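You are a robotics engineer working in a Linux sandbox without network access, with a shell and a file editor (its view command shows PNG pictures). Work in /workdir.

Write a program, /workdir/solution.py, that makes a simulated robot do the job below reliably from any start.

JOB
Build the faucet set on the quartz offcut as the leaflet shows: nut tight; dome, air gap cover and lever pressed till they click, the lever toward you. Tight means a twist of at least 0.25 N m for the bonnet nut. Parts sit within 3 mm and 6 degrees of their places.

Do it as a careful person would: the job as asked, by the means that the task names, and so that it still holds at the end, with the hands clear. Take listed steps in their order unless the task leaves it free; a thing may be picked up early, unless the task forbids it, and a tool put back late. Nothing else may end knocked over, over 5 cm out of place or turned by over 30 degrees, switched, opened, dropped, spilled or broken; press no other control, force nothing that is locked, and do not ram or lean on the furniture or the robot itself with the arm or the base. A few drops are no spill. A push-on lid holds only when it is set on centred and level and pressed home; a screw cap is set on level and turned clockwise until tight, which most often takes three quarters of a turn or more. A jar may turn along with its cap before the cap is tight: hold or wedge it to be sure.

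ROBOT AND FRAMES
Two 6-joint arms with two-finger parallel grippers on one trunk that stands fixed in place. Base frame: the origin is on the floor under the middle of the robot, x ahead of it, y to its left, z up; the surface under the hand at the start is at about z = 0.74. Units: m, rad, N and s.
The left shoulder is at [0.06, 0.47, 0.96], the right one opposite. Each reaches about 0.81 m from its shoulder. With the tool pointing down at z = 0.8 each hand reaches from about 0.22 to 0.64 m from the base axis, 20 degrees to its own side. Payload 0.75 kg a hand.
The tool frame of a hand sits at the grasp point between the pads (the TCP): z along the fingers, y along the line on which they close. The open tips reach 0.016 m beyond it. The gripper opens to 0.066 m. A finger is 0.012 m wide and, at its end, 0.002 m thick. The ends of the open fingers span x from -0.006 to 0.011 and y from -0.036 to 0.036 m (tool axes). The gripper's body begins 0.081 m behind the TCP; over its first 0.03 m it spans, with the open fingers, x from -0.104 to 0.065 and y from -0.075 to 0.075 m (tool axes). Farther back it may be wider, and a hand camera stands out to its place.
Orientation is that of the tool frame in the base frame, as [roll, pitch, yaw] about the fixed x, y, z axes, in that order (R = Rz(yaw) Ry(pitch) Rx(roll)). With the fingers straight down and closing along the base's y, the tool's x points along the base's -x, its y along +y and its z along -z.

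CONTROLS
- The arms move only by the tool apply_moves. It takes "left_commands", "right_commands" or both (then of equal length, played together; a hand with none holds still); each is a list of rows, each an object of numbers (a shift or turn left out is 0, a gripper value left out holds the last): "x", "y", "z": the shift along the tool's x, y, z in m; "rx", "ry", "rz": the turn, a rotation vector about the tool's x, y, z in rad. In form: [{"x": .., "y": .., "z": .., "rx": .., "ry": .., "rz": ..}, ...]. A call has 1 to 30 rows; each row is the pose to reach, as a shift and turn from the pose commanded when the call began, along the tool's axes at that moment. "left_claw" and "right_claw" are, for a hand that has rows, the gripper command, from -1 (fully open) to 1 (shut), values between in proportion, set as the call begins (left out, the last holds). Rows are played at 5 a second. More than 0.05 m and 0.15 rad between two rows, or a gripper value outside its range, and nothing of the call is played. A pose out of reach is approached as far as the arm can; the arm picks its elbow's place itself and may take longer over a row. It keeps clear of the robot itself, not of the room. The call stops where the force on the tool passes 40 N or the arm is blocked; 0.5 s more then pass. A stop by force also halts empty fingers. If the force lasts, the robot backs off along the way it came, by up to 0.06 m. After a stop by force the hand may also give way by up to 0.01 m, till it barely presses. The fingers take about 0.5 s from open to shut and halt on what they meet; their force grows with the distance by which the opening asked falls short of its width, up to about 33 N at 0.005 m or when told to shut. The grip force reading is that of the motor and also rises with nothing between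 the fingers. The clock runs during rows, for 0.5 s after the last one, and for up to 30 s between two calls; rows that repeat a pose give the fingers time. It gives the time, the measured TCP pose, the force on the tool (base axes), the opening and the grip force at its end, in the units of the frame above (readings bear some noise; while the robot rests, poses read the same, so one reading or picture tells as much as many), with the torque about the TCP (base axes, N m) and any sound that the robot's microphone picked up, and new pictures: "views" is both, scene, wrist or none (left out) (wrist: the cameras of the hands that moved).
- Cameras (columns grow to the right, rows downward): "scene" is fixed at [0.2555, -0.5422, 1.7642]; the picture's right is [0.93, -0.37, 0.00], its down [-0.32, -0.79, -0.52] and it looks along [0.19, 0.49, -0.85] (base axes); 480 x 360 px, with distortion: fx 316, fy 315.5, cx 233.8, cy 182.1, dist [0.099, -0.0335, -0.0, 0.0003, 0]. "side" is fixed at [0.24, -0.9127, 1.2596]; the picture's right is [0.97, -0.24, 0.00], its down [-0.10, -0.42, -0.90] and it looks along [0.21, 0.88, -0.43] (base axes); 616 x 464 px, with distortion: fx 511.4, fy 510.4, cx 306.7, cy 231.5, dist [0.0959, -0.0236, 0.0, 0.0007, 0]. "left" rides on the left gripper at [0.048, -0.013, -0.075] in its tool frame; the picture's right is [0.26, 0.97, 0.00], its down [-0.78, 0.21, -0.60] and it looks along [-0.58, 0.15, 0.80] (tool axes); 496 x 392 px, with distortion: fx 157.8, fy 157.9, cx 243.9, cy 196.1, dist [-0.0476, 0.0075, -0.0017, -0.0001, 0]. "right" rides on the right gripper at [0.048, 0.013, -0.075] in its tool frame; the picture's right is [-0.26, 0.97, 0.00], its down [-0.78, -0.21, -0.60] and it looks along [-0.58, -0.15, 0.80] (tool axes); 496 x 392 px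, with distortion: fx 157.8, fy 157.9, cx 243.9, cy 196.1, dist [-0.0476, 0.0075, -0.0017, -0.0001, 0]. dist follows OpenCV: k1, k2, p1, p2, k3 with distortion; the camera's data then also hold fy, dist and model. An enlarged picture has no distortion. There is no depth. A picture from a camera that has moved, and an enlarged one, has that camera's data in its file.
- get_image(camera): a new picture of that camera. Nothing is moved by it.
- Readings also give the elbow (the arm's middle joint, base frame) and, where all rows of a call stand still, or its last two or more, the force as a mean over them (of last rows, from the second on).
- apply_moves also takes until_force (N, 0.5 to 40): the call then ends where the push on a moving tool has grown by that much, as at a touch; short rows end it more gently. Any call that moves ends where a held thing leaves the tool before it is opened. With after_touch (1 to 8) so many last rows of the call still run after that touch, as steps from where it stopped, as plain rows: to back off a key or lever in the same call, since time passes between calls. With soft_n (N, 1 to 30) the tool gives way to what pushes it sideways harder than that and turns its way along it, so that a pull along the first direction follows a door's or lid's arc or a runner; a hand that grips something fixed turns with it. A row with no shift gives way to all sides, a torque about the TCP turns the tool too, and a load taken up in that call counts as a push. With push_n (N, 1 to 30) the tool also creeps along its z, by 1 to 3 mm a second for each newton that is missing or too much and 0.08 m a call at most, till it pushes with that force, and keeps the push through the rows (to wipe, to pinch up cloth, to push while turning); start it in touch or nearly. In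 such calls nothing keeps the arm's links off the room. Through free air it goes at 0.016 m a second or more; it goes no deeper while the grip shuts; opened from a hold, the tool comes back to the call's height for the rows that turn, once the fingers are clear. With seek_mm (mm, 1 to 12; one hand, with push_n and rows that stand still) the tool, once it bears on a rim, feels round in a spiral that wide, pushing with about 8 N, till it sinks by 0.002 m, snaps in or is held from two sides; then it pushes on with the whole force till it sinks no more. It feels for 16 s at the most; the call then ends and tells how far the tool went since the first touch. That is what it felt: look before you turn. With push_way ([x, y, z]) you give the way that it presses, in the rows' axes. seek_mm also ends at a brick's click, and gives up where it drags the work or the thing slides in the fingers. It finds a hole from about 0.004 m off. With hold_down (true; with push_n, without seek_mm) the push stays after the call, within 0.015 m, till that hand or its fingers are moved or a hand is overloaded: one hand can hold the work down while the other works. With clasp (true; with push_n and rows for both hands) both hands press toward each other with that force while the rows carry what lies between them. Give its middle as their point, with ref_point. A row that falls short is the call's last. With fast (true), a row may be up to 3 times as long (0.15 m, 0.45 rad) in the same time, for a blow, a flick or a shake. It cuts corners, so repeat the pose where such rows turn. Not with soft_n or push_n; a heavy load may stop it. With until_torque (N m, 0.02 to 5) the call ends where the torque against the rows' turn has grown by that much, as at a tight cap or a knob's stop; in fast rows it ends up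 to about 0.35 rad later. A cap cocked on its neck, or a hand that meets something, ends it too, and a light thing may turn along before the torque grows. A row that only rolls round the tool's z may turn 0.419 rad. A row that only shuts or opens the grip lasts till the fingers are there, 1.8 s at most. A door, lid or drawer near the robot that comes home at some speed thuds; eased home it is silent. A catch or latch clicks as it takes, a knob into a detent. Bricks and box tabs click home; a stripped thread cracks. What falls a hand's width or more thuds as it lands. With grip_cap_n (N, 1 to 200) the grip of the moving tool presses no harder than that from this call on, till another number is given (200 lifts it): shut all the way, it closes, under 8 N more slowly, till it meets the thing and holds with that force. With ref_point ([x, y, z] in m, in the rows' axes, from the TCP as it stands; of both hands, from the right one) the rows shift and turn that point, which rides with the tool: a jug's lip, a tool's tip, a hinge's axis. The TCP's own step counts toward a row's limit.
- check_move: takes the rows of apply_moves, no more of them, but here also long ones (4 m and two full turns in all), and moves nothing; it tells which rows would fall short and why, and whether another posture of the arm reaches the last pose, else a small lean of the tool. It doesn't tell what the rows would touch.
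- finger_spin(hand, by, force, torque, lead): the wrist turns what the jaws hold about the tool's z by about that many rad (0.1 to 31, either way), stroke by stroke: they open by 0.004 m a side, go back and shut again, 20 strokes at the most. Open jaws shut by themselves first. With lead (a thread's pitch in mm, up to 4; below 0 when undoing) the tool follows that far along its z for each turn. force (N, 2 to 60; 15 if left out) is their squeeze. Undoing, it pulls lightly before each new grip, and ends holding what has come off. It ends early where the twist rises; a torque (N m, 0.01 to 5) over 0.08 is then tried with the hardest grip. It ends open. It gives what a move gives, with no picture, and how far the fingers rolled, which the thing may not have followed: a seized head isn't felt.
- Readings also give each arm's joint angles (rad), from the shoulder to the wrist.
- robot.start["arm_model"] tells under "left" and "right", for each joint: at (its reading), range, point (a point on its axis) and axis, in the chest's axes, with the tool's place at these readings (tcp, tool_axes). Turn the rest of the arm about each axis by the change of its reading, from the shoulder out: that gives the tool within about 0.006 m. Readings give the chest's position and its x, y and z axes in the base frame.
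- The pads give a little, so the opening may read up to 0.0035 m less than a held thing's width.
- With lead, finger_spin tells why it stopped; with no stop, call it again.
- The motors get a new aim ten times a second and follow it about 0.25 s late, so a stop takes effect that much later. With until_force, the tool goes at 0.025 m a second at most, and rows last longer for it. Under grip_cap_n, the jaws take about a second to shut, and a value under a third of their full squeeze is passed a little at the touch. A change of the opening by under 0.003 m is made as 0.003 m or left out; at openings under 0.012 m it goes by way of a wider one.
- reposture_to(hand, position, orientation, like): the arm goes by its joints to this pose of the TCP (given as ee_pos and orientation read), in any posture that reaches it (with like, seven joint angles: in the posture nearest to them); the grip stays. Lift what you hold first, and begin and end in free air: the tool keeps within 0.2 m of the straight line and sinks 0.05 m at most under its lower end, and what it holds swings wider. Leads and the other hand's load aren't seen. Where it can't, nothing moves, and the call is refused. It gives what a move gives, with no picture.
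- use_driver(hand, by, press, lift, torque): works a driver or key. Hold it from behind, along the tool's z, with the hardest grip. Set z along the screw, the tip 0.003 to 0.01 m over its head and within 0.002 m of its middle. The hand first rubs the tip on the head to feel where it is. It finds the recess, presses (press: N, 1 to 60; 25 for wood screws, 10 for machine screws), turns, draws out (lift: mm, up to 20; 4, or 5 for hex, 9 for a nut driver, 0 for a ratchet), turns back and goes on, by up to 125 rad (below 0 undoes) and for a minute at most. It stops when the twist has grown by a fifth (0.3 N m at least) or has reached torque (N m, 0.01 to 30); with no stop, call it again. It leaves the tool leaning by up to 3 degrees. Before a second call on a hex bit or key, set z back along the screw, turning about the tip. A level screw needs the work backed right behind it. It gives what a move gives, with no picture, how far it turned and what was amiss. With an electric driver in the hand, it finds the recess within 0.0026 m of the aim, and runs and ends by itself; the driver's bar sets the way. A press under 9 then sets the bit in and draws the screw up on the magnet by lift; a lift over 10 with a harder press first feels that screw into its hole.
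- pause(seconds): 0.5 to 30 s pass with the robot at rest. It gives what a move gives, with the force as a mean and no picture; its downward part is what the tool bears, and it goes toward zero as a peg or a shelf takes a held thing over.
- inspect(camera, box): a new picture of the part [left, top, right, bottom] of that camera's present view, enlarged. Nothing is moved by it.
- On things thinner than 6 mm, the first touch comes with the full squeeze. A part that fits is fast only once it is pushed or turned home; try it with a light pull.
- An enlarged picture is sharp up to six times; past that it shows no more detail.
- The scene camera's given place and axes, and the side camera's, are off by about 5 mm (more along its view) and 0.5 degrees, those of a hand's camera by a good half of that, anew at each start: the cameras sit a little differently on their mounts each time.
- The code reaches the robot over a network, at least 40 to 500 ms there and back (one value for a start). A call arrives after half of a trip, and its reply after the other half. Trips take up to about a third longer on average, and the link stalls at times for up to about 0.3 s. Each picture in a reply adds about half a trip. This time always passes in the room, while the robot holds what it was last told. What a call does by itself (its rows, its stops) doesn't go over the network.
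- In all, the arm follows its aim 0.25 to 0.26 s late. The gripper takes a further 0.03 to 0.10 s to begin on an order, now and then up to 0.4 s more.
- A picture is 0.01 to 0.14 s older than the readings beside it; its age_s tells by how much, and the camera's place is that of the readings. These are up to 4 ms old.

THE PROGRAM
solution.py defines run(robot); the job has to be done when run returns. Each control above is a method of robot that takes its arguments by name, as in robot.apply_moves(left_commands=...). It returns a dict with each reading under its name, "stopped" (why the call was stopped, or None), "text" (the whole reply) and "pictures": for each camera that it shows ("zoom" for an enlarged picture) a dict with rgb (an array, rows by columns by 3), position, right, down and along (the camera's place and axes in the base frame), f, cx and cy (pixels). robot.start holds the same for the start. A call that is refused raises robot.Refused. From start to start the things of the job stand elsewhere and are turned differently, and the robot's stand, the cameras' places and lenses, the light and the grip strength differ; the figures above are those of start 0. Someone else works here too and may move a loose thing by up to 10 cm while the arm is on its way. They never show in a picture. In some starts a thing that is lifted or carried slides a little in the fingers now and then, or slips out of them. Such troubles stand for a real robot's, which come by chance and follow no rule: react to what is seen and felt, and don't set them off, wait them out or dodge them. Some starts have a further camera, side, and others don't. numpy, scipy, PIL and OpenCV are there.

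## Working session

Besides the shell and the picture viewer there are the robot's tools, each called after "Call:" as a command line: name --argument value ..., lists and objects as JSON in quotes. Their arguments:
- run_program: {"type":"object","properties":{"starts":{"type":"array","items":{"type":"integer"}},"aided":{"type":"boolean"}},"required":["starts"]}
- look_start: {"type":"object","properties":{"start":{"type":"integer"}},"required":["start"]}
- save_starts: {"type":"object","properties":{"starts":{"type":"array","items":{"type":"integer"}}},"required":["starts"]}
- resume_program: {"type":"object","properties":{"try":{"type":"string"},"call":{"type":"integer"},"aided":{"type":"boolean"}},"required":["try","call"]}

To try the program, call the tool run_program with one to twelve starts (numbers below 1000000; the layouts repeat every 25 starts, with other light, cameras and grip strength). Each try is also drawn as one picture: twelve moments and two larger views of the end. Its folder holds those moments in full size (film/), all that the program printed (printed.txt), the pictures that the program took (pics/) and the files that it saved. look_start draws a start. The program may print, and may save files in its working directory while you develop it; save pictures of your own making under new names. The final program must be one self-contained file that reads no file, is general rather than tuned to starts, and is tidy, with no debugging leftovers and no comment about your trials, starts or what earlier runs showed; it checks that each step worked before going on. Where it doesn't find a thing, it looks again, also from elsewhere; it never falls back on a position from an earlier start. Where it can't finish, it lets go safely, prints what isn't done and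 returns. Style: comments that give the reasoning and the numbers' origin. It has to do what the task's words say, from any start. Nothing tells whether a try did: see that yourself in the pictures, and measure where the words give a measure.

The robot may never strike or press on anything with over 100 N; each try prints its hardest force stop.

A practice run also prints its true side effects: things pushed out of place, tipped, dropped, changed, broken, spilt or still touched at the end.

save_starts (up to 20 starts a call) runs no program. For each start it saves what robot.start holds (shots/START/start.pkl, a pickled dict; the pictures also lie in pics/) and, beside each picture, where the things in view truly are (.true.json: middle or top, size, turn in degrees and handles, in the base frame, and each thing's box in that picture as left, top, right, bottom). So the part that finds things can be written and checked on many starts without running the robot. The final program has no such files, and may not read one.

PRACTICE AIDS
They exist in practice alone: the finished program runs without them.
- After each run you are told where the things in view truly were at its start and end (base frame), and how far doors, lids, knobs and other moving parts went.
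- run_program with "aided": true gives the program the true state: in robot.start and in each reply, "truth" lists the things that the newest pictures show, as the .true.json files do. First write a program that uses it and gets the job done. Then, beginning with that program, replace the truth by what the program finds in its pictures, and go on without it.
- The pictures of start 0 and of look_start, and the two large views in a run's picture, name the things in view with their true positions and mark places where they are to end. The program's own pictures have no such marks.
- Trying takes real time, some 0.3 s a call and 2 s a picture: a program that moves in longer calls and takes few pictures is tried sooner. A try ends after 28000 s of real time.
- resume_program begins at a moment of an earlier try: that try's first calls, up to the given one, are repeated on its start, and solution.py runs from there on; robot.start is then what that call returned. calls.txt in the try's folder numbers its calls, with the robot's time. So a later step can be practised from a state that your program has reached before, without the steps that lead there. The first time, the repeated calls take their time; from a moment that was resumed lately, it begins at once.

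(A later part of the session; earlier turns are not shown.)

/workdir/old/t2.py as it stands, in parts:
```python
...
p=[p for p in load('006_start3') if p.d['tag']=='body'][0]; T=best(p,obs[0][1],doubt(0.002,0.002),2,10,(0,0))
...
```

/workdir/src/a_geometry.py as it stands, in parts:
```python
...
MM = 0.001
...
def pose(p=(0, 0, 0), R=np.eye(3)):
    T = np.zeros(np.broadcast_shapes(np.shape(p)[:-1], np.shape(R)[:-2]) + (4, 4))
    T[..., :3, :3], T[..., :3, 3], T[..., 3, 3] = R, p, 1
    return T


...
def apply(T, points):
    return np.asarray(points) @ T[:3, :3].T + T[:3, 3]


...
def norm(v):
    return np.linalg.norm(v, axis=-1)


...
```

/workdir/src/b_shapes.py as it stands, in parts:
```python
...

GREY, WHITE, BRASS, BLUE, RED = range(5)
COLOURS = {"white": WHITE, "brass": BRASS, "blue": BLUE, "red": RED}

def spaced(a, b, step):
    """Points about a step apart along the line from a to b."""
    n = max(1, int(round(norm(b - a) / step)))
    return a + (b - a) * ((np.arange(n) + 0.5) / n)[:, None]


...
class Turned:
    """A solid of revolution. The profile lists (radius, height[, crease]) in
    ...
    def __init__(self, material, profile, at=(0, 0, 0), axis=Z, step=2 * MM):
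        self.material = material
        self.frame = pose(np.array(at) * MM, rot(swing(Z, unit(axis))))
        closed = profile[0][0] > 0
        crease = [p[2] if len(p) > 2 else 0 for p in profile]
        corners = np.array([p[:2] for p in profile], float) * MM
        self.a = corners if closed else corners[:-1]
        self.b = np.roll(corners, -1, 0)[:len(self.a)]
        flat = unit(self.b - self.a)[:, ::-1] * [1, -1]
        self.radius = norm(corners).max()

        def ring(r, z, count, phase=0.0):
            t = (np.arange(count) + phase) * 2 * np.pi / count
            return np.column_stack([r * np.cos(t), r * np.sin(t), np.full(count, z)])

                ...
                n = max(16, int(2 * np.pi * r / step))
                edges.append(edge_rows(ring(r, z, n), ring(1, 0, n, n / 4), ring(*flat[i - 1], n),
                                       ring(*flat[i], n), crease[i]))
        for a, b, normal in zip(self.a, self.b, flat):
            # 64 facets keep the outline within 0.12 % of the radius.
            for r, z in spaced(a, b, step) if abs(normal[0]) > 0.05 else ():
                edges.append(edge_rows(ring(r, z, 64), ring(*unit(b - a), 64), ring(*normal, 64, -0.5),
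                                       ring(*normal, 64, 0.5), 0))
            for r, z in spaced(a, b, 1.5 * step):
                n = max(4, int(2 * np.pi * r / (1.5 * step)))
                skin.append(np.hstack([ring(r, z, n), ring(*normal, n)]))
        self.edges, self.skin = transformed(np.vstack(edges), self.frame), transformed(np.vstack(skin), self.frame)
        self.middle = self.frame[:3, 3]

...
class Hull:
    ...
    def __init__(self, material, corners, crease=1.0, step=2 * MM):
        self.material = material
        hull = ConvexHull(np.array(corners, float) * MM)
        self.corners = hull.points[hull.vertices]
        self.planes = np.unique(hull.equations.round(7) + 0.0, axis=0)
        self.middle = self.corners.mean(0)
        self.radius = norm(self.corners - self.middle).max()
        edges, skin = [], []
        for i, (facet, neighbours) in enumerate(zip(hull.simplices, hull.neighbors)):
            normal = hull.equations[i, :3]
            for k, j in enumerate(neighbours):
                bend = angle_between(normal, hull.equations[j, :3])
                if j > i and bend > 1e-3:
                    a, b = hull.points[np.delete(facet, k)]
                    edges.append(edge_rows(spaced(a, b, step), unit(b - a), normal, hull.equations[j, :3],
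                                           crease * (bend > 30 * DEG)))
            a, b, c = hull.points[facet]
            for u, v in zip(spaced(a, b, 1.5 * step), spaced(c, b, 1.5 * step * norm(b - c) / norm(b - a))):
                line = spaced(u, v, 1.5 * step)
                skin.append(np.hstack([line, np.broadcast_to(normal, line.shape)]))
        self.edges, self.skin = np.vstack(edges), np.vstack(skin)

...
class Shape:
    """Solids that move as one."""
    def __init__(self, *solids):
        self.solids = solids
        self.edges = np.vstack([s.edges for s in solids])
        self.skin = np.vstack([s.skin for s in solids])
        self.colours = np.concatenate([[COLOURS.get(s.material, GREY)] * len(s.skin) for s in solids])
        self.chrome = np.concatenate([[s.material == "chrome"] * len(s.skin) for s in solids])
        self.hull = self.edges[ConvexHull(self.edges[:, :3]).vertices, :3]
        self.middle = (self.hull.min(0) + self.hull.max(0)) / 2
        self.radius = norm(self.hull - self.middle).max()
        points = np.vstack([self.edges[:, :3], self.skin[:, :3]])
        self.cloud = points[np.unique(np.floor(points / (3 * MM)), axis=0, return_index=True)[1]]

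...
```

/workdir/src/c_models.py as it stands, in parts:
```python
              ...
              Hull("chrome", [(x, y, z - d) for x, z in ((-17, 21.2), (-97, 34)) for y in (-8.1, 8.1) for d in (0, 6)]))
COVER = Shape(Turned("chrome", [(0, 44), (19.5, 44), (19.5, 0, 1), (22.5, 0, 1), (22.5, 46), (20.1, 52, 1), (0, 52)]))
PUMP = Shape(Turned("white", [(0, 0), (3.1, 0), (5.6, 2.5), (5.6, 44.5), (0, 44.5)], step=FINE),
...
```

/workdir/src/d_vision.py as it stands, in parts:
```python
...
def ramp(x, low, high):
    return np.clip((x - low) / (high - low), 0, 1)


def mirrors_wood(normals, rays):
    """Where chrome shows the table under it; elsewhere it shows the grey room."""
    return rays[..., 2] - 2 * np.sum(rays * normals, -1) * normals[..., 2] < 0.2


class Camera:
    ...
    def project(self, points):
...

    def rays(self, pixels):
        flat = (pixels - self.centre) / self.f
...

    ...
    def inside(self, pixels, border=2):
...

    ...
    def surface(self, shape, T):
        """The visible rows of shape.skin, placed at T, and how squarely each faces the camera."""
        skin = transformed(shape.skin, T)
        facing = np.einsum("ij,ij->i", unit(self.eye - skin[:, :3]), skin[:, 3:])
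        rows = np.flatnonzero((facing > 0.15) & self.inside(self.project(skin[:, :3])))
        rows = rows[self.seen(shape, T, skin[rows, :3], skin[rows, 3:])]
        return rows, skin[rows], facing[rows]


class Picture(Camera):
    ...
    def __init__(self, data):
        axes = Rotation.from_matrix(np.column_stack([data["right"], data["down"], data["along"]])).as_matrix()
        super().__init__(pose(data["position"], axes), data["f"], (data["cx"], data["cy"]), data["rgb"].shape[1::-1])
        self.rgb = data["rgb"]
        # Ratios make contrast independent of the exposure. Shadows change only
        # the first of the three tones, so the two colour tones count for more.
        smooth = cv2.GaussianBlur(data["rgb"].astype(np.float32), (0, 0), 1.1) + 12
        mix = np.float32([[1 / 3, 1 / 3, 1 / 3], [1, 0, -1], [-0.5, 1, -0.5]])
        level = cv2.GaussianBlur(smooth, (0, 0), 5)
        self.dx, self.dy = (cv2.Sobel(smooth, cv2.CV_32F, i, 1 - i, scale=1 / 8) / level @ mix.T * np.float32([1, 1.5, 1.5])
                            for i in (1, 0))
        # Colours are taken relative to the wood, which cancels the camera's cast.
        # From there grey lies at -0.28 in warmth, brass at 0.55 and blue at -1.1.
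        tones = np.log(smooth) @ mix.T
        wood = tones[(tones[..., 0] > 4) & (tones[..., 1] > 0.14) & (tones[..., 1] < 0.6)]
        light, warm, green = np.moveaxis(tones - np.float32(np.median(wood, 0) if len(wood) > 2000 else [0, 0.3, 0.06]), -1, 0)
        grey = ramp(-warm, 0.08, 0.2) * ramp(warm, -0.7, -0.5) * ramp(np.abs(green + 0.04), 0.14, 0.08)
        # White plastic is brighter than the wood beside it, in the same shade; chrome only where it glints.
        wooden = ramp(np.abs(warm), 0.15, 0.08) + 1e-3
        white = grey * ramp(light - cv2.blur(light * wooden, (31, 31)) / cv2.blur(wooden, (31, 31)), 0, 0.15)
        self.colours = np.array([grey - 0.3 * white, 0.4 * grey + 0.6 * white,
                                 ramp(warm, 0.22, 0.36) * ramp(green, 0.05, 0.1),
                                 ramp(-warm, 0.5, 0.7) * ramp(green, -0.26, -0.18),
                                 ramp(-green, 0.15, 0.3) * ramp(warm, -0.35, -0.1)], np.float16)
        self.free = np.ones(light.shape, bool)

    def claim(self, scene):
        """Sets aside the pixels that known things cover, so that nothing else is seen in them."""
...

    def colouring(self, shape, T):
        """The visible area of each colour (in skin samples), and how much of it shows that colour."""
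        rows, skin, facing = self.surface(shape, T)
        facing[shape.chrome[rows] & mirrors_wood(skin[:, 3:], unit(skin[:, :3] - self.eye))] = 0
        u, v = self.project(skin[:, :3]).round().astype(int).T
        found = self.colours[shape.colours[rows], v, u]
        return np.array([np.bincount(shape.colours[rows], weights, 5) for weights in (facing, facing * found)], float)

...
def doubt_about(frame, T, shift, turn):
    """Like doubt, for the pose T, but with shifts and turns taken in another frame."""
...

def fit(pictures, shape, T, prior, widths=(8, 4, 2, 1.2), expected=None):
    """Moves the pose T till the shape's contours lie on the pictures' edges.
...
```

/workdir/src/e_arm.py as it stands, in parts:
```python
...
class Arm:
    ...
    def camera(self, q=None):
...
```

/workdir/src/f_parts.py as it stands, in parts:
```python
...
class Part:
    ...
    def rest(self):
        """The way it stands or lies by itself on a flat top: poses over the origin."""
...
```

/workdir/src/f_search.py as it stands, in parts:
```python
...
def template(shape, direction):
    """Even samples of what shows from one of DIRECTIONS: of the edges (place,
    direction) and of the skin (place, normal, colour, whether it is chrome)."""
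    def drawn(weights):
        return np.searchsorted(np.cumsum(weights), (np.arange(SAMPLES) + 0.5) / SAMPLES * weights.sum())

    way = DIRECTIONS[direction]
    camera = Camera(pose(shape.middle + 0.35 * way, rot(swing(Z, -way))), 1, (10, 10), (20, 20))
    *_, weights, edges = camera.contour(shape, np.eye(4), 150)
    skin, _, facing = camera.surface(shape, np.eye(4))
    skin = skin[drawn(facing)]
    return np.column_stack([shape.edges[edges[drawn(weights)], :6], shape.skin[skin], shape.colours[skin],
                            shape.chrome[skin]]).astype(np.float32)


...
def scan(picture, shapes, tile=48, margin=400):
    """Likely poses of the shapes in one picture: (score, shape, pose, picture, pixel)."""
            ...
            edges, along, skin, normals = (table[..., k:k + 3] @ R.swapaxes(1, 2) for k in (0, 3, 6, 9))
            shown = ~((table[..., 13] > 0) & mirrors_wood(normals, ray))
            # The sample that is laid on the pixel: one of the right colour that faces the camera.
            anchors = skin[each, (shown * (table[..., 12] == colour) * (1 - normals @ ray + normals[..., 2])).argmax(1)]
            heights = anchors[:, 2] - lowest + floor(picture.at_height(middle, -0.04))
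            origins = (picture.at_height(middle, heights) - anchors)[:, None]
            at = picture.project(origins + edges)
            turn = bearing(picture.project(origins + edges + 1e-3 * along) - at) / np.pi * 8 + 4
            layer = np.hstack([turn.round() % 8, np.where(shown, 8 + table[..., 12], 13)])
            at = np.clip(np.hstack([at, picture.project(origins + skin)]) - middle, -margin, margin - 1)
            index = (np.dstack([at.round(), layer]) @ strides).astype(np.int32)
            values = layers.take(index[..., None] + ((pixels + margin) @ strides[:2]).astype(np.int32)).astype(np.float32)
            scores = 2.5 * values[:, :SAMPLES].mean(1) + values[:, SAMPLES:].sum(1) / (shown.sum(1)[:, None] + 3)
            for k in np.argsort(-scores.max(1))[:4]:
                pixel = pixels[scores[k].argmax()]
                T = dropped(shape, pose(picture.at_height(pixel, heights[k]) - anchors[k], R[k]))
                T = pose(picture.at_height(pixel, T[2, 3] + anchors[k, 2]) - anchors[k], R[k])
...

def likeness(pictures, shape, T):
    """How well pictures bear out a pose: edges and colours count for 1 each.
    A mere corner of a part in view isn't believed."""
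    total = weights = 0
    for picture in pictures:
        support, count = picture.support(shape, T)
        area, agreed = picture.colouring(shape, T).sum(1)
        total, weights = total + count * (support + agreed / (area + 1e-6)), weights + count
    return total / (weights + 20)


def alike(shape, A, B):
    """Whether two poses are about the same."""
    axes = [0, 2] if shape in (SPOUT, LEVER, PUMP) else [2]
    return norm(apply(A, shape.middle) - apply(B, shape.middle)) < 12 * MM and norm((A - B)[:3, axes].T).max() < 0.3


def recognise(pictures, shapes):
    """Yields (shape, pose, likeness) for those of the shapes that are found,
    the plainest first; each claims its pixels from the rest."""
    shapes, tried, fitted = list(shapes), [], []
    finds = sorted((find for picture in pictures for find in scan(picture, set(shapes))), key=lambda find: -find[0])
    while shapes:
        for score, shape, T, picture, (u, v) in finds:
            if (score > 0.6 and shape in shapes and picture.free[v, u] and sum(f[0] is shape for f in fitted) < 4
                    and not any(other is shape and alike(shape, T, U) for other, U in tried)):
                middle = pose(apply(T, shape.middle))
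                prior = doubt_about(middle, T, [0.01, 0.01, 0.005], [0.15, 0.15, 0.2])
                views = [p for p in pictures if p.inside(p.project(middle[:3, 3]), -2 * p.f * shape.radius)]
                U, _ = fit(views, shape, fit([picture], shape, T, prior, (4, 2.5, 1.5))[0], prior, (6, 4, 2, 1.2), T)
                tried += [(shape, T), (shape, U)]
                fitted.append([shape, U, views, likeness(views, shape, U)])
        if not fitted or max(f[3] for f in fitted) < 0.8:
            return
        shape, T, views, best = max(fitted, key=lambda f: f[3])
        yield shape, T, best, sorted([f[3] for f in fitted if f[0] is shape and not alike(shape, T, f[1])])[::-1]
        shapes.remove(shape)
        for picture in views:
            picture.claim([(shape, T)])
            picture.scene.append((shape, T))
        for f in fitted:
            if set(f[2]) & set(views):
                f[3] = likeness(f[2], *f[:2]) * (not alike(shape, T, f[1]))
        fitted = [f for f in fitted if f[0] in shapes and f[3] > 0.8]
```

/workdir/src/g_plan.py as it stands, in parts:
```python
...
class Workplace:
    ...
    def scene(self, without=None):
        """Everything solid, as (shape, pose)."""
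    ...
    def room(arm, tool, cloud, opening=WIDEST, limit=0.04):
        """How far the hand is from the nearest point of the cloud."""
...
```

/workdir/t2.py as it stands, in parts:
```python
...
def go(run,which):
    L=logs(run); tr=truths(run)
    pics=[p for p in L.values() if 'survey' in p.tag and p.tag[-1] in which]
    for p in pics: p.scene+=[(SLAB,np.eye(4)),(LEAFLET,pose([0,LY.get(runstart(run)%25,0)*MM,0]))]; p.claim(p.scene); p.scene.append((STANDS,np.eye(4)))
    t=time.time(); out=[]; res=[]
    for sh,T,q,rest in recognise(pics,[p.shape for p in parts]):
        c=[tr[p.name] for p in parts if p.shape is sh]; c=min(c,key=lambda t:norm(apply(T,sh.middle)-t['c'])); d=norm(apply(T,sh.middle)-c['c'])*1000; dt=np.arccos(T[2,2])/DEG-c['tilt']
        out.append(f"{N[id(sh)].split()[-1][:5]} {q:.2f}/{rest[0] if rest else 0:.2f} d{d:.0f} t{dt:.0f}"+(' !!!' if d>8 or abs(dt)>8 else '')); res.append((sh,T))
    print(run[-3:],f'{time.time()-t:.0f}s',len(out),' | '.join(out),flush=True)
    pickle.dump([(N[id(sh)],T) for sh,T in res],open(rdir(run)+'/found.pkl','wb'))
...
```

View /workdir/v/a.png

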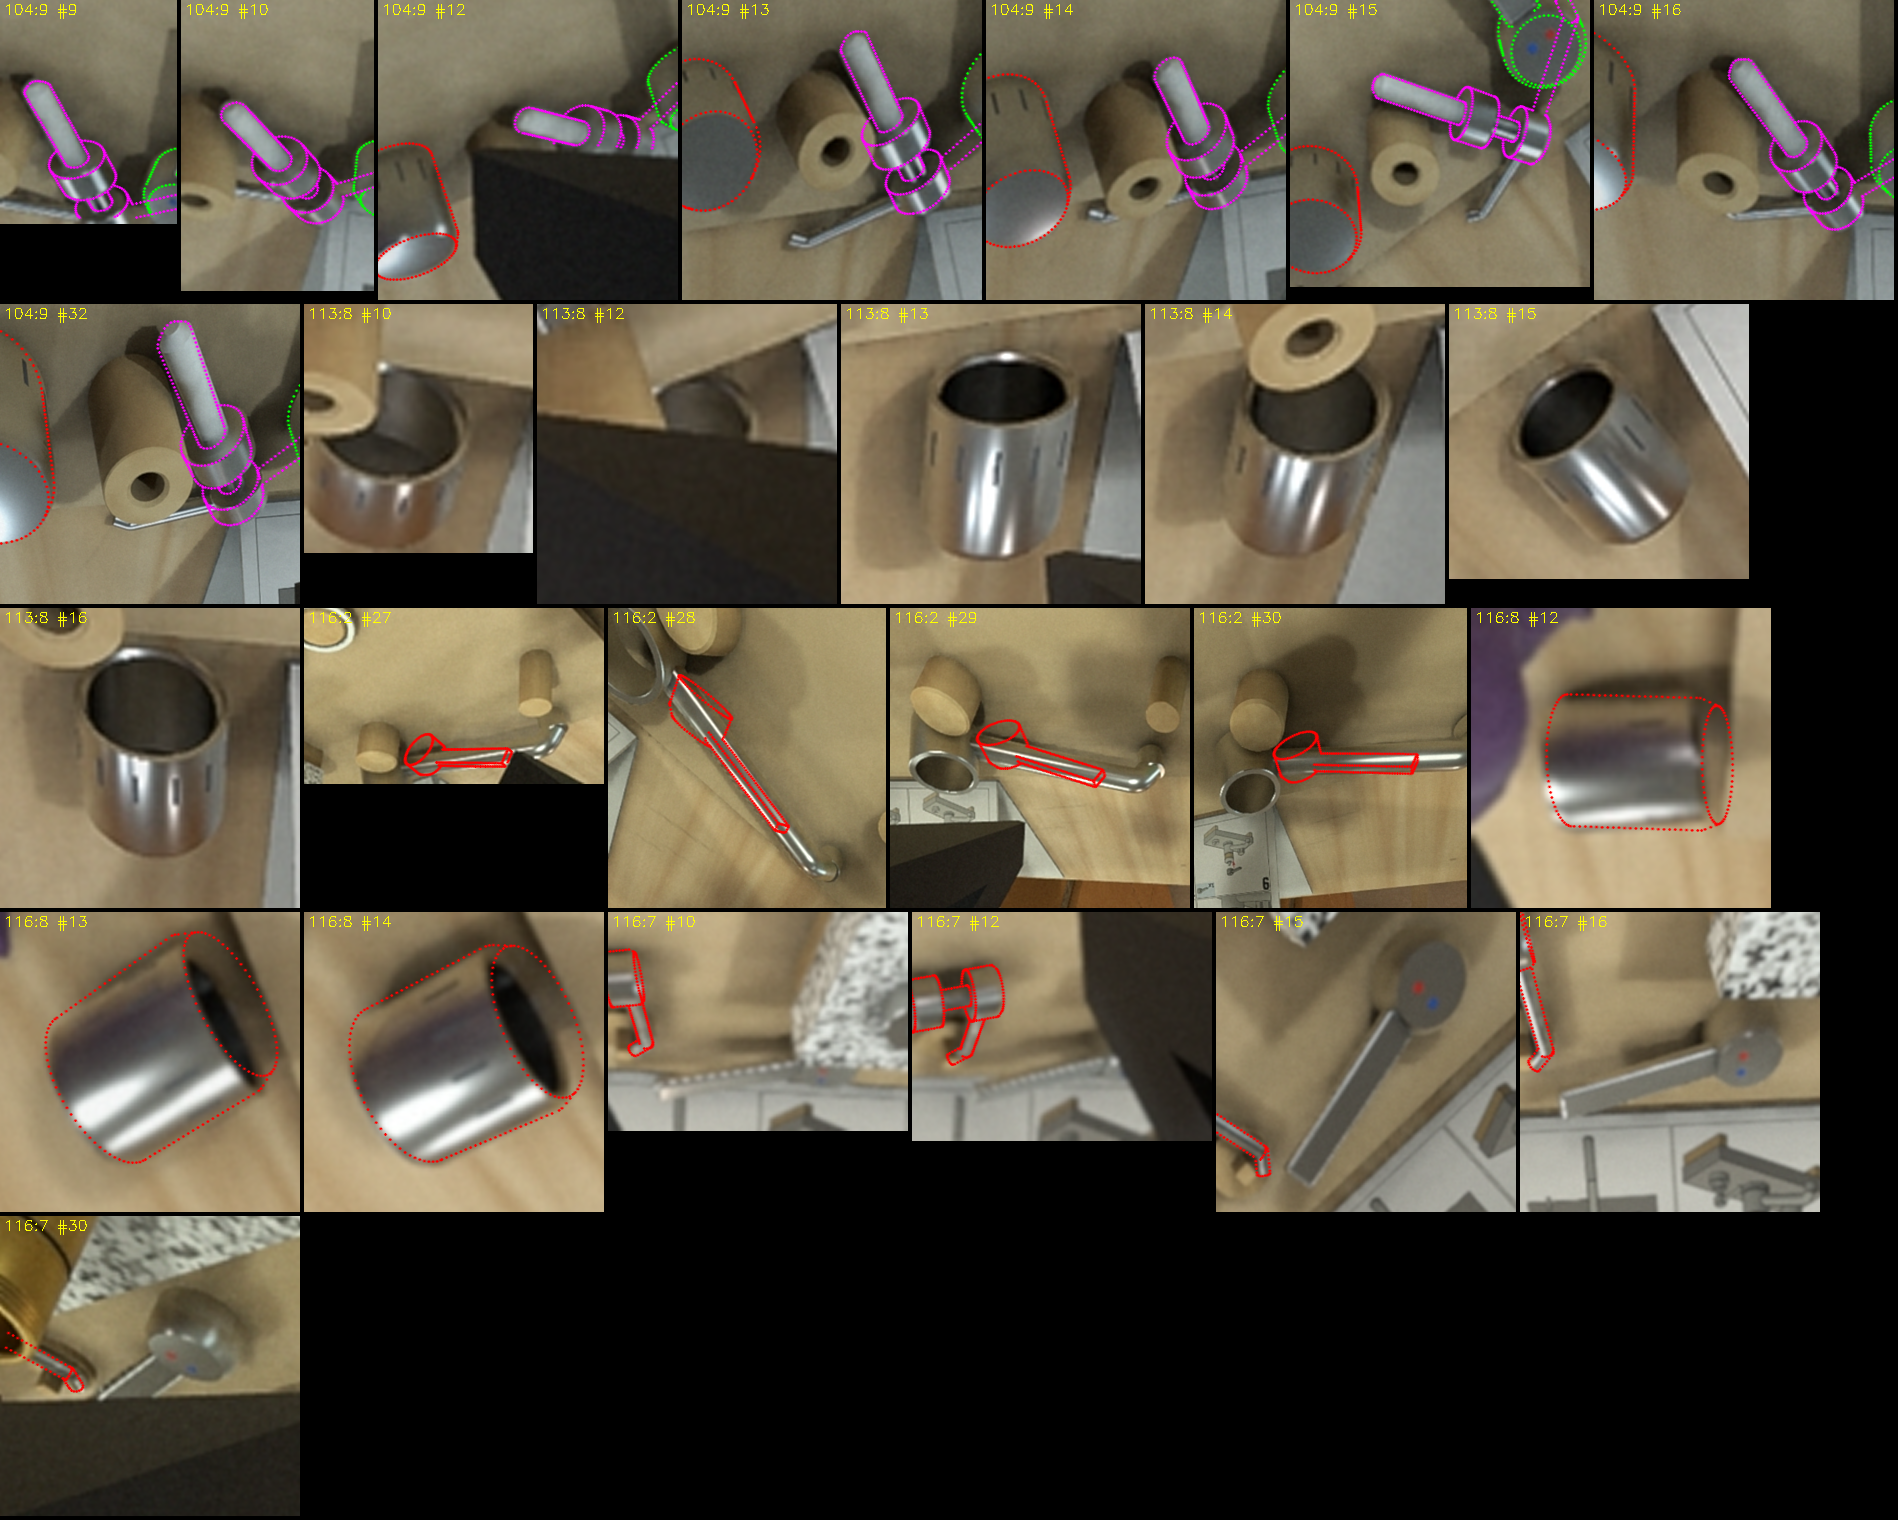

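```bash
cd /workdir; python - <<'E'
s=open('src/b_shapes.py').read()
s=s.replace('''        self.material = material
        self.frame =''','''        self.material, self.step = material, step
        self.frame =''').replace('''        self.material = material
        hull = ''','''        self.material, self.step = material, step
        hull = ''').replace('''        self.chrome = ''','''        self.areas = np.concatenate([[(1.5 * s.step) ** 2] * len(s.skin) for s in solids])
        self.chrome = ''')
open('src/b_shapes.py','w').write(s)
s=open('src/d_vision.py').read()
s=s.replace('''def mirrors_wood(normals, rays):
    """Where chrome shows the table under it; elsewhere it shows the grey room."""
    return rays[..., 2] - 2 * np.sum(rays * normals, -1) * normals[..., 2] < 0.2''','''def mirrors_wood(normals, rays):
    """Where chrome shows the table or the furniture; elsewhere it shows the grey room."""
    return rays[..., 2] - 2 * np.sum(rays * normals, -1) * normals[..., 2] < 0.35''')
s=s.replace('''and how squarely each faces the camera."""''','''and the area that each shows the camera."""''').replace('return rows, skin[rows], facing[rows]','return rows, skin[rows], facing[rows] * shape.areas[rows]')
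s=s.replace("The visible area of each colour (in skin samples), and","The visible area of each colour, and")
open('src/d_vision.py','w').write(s)
s=open('src/f_search.py').read()
a=s.index('def likeness'); b=s.index('def alike')
s=s[:a]+'''def likeness(pictures, shape, T):
    """How well pictures bear out a pose, edges and colours counting for 1 each,
    and the area in which they do. A mere corner of a part in view isn't believed."""
    support, count = np.array([picture.support(shape, T) for picture in pictures]).T
    area, agreed = sum(picture.colouring(shape, T).sum(1) for picture in pictures)
    return support @ count / (count.sum() + 20) + agreed / (area + 30 * MM * MM), area


'''+s[b:]
a=s.index('def recognise')
s=s[:a]+'''def recognise(pictures, shapes, guesses=()):
    """Yields (shape, pose) for those of the shapes that are found. The one that
    explains most goes first, and claims its pixels from the rest."""
    def judged(shape, T, views):
        like, area = likeness(views, shape, T)
        return dict(shape=shape, T=T, views=views, like=like, gain=(like - 0.75) * area)

    shapes, tried, fitted = list(shapes), [], []
    finds = sorted((find for picture in pictures for find in scan(picture, set(shapes))), key=lambda find: -find[0])
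    finds = [(9, shape, T, None, (0, 0)) for shape, T in guesses] + finds
    while shapes:
        for score, shape, T, picture, (u, v) in finds:
            if (score > 0.6 and shape in shapes and (picture is None or picture.free[v, u])
                    and sum(f["shape"] is shape for f in fitted) < 6
                    and not any(other is shape and alike(shape, T, U) for other, U in tried)):
                middle = pose(apply(T, shape.middle))
                prior = doubt_about(middle, T, [0.01, 0.01, 0.005], [0.15, 0.15, 0.2])
                views = [p for p in pictures if p.inside(p.project(middle[:3, 3]), -2 * p.f * shape.radius)] or pictures
                U = fit([picture], shape, T, prior, (4, 2.5, 1.5))[0] if picture else T
                U = fit(views, shape, U, prior, (6, 4, 2, 1.2), T)[0]
                tried += [(shape, T), (shape, U)]
                fitted.append(judged(shape, U, views))
        best = max(fitted, key=lambda f: f["gain"], default=None)
        if best is None or best["like"] < 0.8:
            return
        shape, T = best["shape"], best["T"]
        yield shape, T, best, sorted([f["gain"] for f in fitted if f["shape"] is shape and not alike(shape, T, f["T"])])[::-1]
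        shapes.remove(shape)
        for picture in best["views"]:
            picture.claim([(shape, T)])
            picture.scene.append((shape, T))
        fitted = [judged(f["shape"], f["T"], f["views"]) if norm((f["T"] - T)[:3, 3]) < 0.25 else f for f in fitted
                  if f["shape"] in shapes and not alike(shape, T, f["T"])]
        fitted = [f for f in fitted if f["like"] > 0.8]
'''
open('src/f_search.py','w').write(s)
s=open('t2.py').read()
s=s.replace('''{q:.2f}/{rest[0] if rest else 0:.2f}''','''{q['like']:.2f}/{rest[0]/q['gain'] if rest else 0:.2f}''')
open('t2.py','w').write(s)
E
cat > both.sh <<'E'
export OMP_NUM_THREADS=1; (timeout 550 python $1 $2 100 101 103 104 106 108 > v/o1.txt 2>&1 &  timeout 550 python $1 $2 109 110 112 113 116 119 > v/o2.txt 2>&1; wait); cat v/o1.txt v/o2.txt
E
bash both.sh t2.py 01
```

```text
100 40s 10 lever 1.17/0.64 d3 t5 | nut 1.38/0.37 d1 t2 | cartr 1.07/-0.57 d2 t0 | pump 1.07/0.53 d3 t-0 | ring 1.47/0.69 d6 t1 | spout 1.12/0.00 d4 t0 | cover 1.21/0.12 d1 t0 | ring 1.59/0.96 d3 t2 | dome 1.18/-0.25 d2 t3 | ring 1.17/0.00 d3 t1
101 37s 10 lever 1.28/0.78 d1 t0 | nut 1.54/0.00 d1 t1 | cartr 1.15/-0.30 d5 t1 | spout 1.17/0.20 d3 t1 | pump 1.08/-0.01 d2 t3 | ring 1.52/0.78 d2 t3 | ring 1.63/0.79 d3 t2 | cover 1.26/0.15 d2 t1 | ring 1.19/0.00 d3 t1 | dome 1.15/0.00 d1 t-3
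103 39s 10 lever 1.28/0.52 d3 t2 | nut 1.38/0.00 d1 t-1 | cartr 1.35/-0.54 d2 t1 | spout 1.14/-0.50 d4 t-1 | cover 1.30/0.20 d2 t1 | ring 1.56/0.67 d1 t2 | ring 1.43/0.42 d1 t1 | ring 1.63/0.00 d1 t1 | pump 1.05/0.24 d4 t2 | dome 1.17/0.00 d2 t3
104 40s 10 lever 1.20/0.81 d2 t2 | spout 1.27/-0.06 d2 t1 | nut 1.48/0.00 d1 t1 | cover 1.29/0.07 d2 t1 | ring 1.42/0.83 d0 t5 | pump 1.06/-0.15 d5 t3 | ring 1.63/0.17 d1 t0 | ring 1.32/0.00 d0 t0 | cartr 1.23/0.10 d4 t-1 | dome 1.16/-1.36 d2 t6
106 39s 10 lever 1.16/0.65 d3 t2 | nut 1.31/0.00 d2 t2 | spout 1.17/0.27 d2 t1 | ring 1.44/0.67 d1 t4 | cartr 1.07/0.00 d2 t-4 | cover 1.19/0.11 d3 t1 | ring 1.29/0.48 d2 t0 | ring 1.59/-0.03 d2 t1 | pump 1.01/0.37 d5 t-0 | dome 1.12/0.00 d5 t3
108 37s 10 lever 1.13/0.79 d2 t1 | nut 1.35/0.28 d1 t0 | cartr 1.31/0.09 d1 t-0 | spout 1.11/-0.58 d3 t0 | ring 1.63/0.62 d1 t2 | ring 1.66/0.89 d1 t1 | pump 1.15/0.61 d3 t2 | ring 1.32/-0.01 d2 t0 | cover 1.12/-0.32 d1 t0 | dome 1.10/0.00 d1 t5
109 46s 10 lever 1.23/0.79 d2 t2 | nut 1.56/0.27 d1 t-0 | cartr 1.22/-0.49 d3 t0 | pump 1.17/0.18 d3 t3 | ring 1.52/0.77 d1 t4 | cover 1.24/0.12 d0 t0 | ring 1.65/0.29 d2 t2 | spout 1.12/-1.35 d4 t0 | ring 1.20/0.00 d2 t3 | dome 1.19/0.46 d1 t3
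110 37s 10 lever 1.21/0.82 d2 t1 | nut 1.37/0.29 d2 t-1 | spout 1.19/-0.29 d1 t1 | cartr 1.09/0.00 d1 t1 | ring 1.32/0.76 d2 t6 | pump 1.11/0.22 d2 t0 | ring 1.21/0.39 d1 t1 | ring 1.44/-0.08 d1 t1 | cover 1.03/0.95 d5 t-7 | dome 1.11/-0.33 d1 t4
112 39s 10 lever 1.16/0.83 d2 t-1 | nut 1.47/0.00 d0 t-1 | spout 1.15/0.14 d1 t-0 | cartr 1.27/0.24 d1 t0 | ring 1.65/0.56 d0 t2 | ring 1.33/0.47 d0 t1 | cover 1.26/0.12 d3 t1 | ring 1.69/0.00 d1 t1 | pump 0.97/0.64 d2 t1 | dome 0.96/-0.76 d1 t-3
113 43s 10 lever 1.29/0.54 d2 t2 | nut 1.41/0.00 d1 t1 | cartr 1.16/0.00 d2 t0 | ring 1.45/0.71 d2 t5 | spout 1.08/-1.60 d3 t0 | ring 1.26/0.38 d1 t1 | ring 1.59/-0.50 d2 t1 | dome 1.22/-1.21 d2 t5 | pump 0.93/-1.20 d3 t-0 | cover 0.85/-2.03 d2 t-5
116 37s 9 nut 1.45/0.00 d1 t2 | lever 1.16/0.53 d388 t49 !!! | pump 1.11/0.52 d2 t-0 | ring 1.57/0.72 d2 t2 | cartr 1.12/0.00 d2 t1 | ring 1.54/0.00 d2 t1 | ring 1.29/0.13 d2 t1 | cover 0.98/0.62 d7 t2 | dome 1.04/0.21 d1 t7
119 47s 10 lever 1.29/0.70 d1 t0 | nut 1.39/0.00 d2 t2 | spout 1.19/0.20 d1 t-0 | cartr 1.13/-0.04 d3 t1 | cover 1.24/0.19 d2 t1 | ring 1.59/0.66 d1 t2 | pump 1.07/0.42 d2 t-1 | ring 1.38/0.45 d1 t1 | ring 1.65/-0.20 d1 t1 | dome 1.10/0.00 d2 t-6
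```

```bash
cd /workdir; python - <<'E'
s=open('src/b_shapes.py').read()
s=s.replace('self.material, self.step = material, step','self.material = material')
s=s.replace('''        self.areas = np.concatenate([[(1.5 * s.step) ** 2] * len(s.skin) for s in solids])
''','')
s=s.replace('''            for r, z in spaced(a, b, 1.5 * step):
                n = max(4, int(2 * np.pi * r / (1.5 * step)))
                skin.append(np.hstack([ring(r, z, n), ring(*normal, n)]))''','''            bands = spaced(a, b, 1.5 * step)
            for r, z in bands:
                n = max(4, int(2 * np.pi * r / (1.5 * step)))
                area = 2 * np.pi * r * norm(b - a) / len(bands)
                skin.append(np.column_stack([ring(r, z, n), ring(*normal, n), np.full(n, area / n)]))''')
s=s.replace('''            for u, v in zip(spaced(a, b, 1.5 * step), spaced(c, b, 1.5 * step * norm(b - c) / norm(b - a))):
                line = spaced(u, v, 1.5 * step)
                skin.append(np.hstack([line, np.broadcast_to(normal, line.shape)]))''','''            lines = zip(spaced(a, b, 1.5 * step), spaced(c, b, 1.5 * step * norm(b - c) / norm(b - a)))
            points = np.vstack([spaced(u, v, 1.5 * step) for u, v in lines])
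            area = norm(np.cross(b - a, c - a)) / 2
            skin.append(np.hstack([points, np.tile([*normal, area / len(points)], (len(points), 1))]))''')
s=s.replace('GREY, WHITE, BRASS, BLUE, RED = range(5)','GREY, WHITE, BRASS, BLUE, RED, DARK = range(6)').replace('"red": RED}','"red": RED, "dark": DARK}')
open('src/b_shapes.py','w').write(s)
s=open('src/d_vision.py').read()
s=s.replace('skin[:, 3:]','skin[:, 3:6]').replace('skin[rows, 3:]','skin[rows, 3:6]').replace('facing[rows] * shape.areas[rows]','facing[rows] * skin[rows, 6]')
s=s.replace('''        white = grey * ramp(light - cv2.blur(light * wooden, (31, 31)) / cv2.blur(wooden, (31, 31)), 0, 0.15)''','''        white = grey * ramp(light - cv2.blur(light * wooden, (31, 31)) / cv2.blur(wooden, (31, 31)), 0, 0.15)''')
s=s.replace('ramp(warm, -0.35, -0.1)], np.float16)','ramp(warm, -0.35, -0.1), ramp(-light, 0.6, 1)], np.float16)').replace('weights, 5)','weights, DARK + 1)')
open('src/d_vision.py','w').write(s)
s=open('src/f_search.py').read()
s=s.replace('shape.skin[skin], shape','shape.skin[skin, :6], shape').replace('8 + table[..., 12], 13)','8 + table[..., 12], len(layers) - 1)')
open('src/f_search.py','w').write(s)
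s=open('src/c_models.py').read()
s=s.replace('''COVER = Shape(Turned("chrome", [(0, 44), (19.5, 44), (19.5, 0, 1), (22.5, 0, 1), (22.5, 46), (20.1, 52, 1), (0, 52)]))''','''COVER = Shape(Turned("chrome", [(0, 44), (20.1, 44), (20.1, 0), (22.5, 0, 1), (22.5, 46), (20.1, 52, 1), (0, 52)]),
              Turned("dark", [(0, 43), (19.5, 43), (19.5, 0, 1), (20, 0), (20, 44), (0, 44)]))''')
open('src/c_models.py','w').write(s)
E
bash both.sh t2.py 01
```

```text
100 41s 10 nut 1.38/0.00 d1 t2 | lever 1.15/0.57 d3 t4 | cartr 1.11/-0.12 d2 t0 | pump 1.07/0.65 d3 t-0 | ring 1.47/0.70 d6 t1 | spout 1.12/-0.52 d4 t0 | cover 1.21/0.06 d1 t0 | ring 1.58/0.95 d3 t2 | dome 1.17/0.00 d2 t3 | ring 1.18/-0.87 d1 t3
101 39s 10 nut 1.54/0.00 d1 t1 | lever 1.27/0.63 d1 t0 | cartr 1.21/0.20 d5 t1 | spout 1.18/0.13 d3 t1 | pump 1.09/-0.11 d2 t3 | ring 1.53/0.79 d2 t3 | ring 1.65/0.75 d3 t2 | cover 1.26/0.25 d2 t1 | ring 1.19/0.00 d3 t1 | dome 1.14/0.00 d1 t-4
103 42s 10 nut 1.38/0.00 d1 t-1 | lever 1.27/0.43 d3 t2 | cartr 1.36/0.11 d2 t1 | spout 1.14/0.15 d4 t-1 | cover 1.31/0.16 d2 t1 | ring 1.57/0.66 d1 t2 | ring 1.43/0.42 d1 t1 | ring 1.63/0.04 d2 t1 | pump 1.06/0.44 d4 t1 | dome 1.18/0.00 d2 t3
104 44s 10 spout 1.28/0.01 d2 t1 | nut 1.48/0.00 d1 t1 | lever 1.18/0.58 d2 t2 | cover 1.28/0.12 d2 t1 | ring 1.44/0.81 d0 t5 | pump 1.06/0.94 d5 t3 | ring 1.32/0.42 d0 t1 | ring 1.63/-0.61 d1 t1 | cartr 1.29/0.48 d4 t-1 | dome 1.15/-1.10 d2 t6
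106 41s 10 spout 1.19/-0.20 d2 t1 | nut 1.30/0.00 d2 t2 | lever 1.12/0.49 d3 t2 | ring 1.44/0.68 d1 t5 | cover 1.19/0.14 d3 t1 | ring 1.29/0.48 d2 t1 | cartr 1.07/0.28 d4 t-7 | ring 1.59/0.00 d2 t1 | pump 1.01/0.49 d5 t-0 | dome 1.12/-0.62 d5 t3
108 39s 10 nut 1.35/0.28 d1 t0 | cartr 1.21/0.27 d3 t0 | lever 1.13/0.59 d2 t1 | spout 1.11/-0.87 d3 t0 | ring 1.63/0.61 d1 t2 | pump 1.15/0.14 d3 t2 | ring 1.66/0.84 d1 t1 | ring 1.32/-0.35 d2 t0 | cover 1.12/0.10 d1 t1 | dome 1.11/0.39 d1 t5
109 44s 10 nut 1.56/0.27 d2 t-0 | lever 1.19/0.64 d2 t2 | cartr 1.28/0.22 d3 t0 | pump 1.17/0.47 d3 t3 | ring 1.51/0.77 d1 t5 | cover 1.24/0.17 d1 t0 | ring 1.66/0.25 d2 t2 | spout 1.12/-0.81 d4 t0 | ring 1.21/0.00 d1 t3 | dome 1.19/0.49 d1 t3
110 38s 10 nut 1.37/0.29 d2 t-1 | spout 1.20/-0.03 d1 t1 | lever 1.19/0.59 d2 t0 | cartr 1.14/0.00 d1 t1 | ring 1.35/0.77 d2 t6 | pump 1.11/0.18 d2 t1 | cover 1.02/0.76 d9 t1 !!! | ring 1.22/0.40 d1 t1 | ring 1.49/-0.23 d1 t1 | dome 1.12/-1.98 d1 t2
112 41s 10 nut 1.47/0.00 d0 t-1 | spout 1.16/0.14 d1 t-0 | cartr 1.28/0.22 d1 t0 | lever 1.16/0.40 d2 t-1 | ring 1.65/0.54 d0 t2 | ring 1.33/0.47 d0 t1 | cover 1.26/0.13 d3 t1 | ring 1.69/0.00 d1 t1 | pump 0.97/0.05 d2 t2 | dome 0.94/-0.48 d2 t-4
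113 45s 10 lever 1.25/0.49 d2 t2 | nut 1.41/0.00 d1 t1 | cartr 1.21/0.16 d2 t0 | ring 1.47/0.70 d2 t5 | cover 0.94/0.83 d4 t-6 | ring 1.26/0.38 d1 t1 | spout 1.09/-3.43 d3 t0 | ring 1.61/0.00 d2 t1 | dome 1.23/-1.87 d2 t5 | pump 0.92/0.04 d3 t-2
116 33s 10 nut 1.46/0.00 d1 t2 | spout 1.08/-0.06 d4 t-1 | pump 1.11/0.74 d2 t0 | ring 1.57/0.72 d2 t2 | cartr 1.18/0.00 d2 t1 | lever 1.09/0.28 d1 t4 | ring 1.55/-0.04 d2 t1 | ring 1.27/0.07 d2 t2 | cover 1.05/0.54 d8 t-11 !!! | dome 1.05/-0.35 d1 t7
119 53s 10 lever 1.26/0.71 d1 t0 | nut 1.39/0.00 d2 t2 | spout 1.19/0.06 d1 t-0 | cartr 1.18/0.17 d3 t1 | cover 1.24/0.13 d2 t1 | ring 1.58/0.66 d1 t2 | ring 1.38/0.45 d1 t1 | pump 1.08/0.36 d2 t-2 | ring 1.63/0.08 d1 t1 | dome 1.10/-2.08 d2 t-6
```

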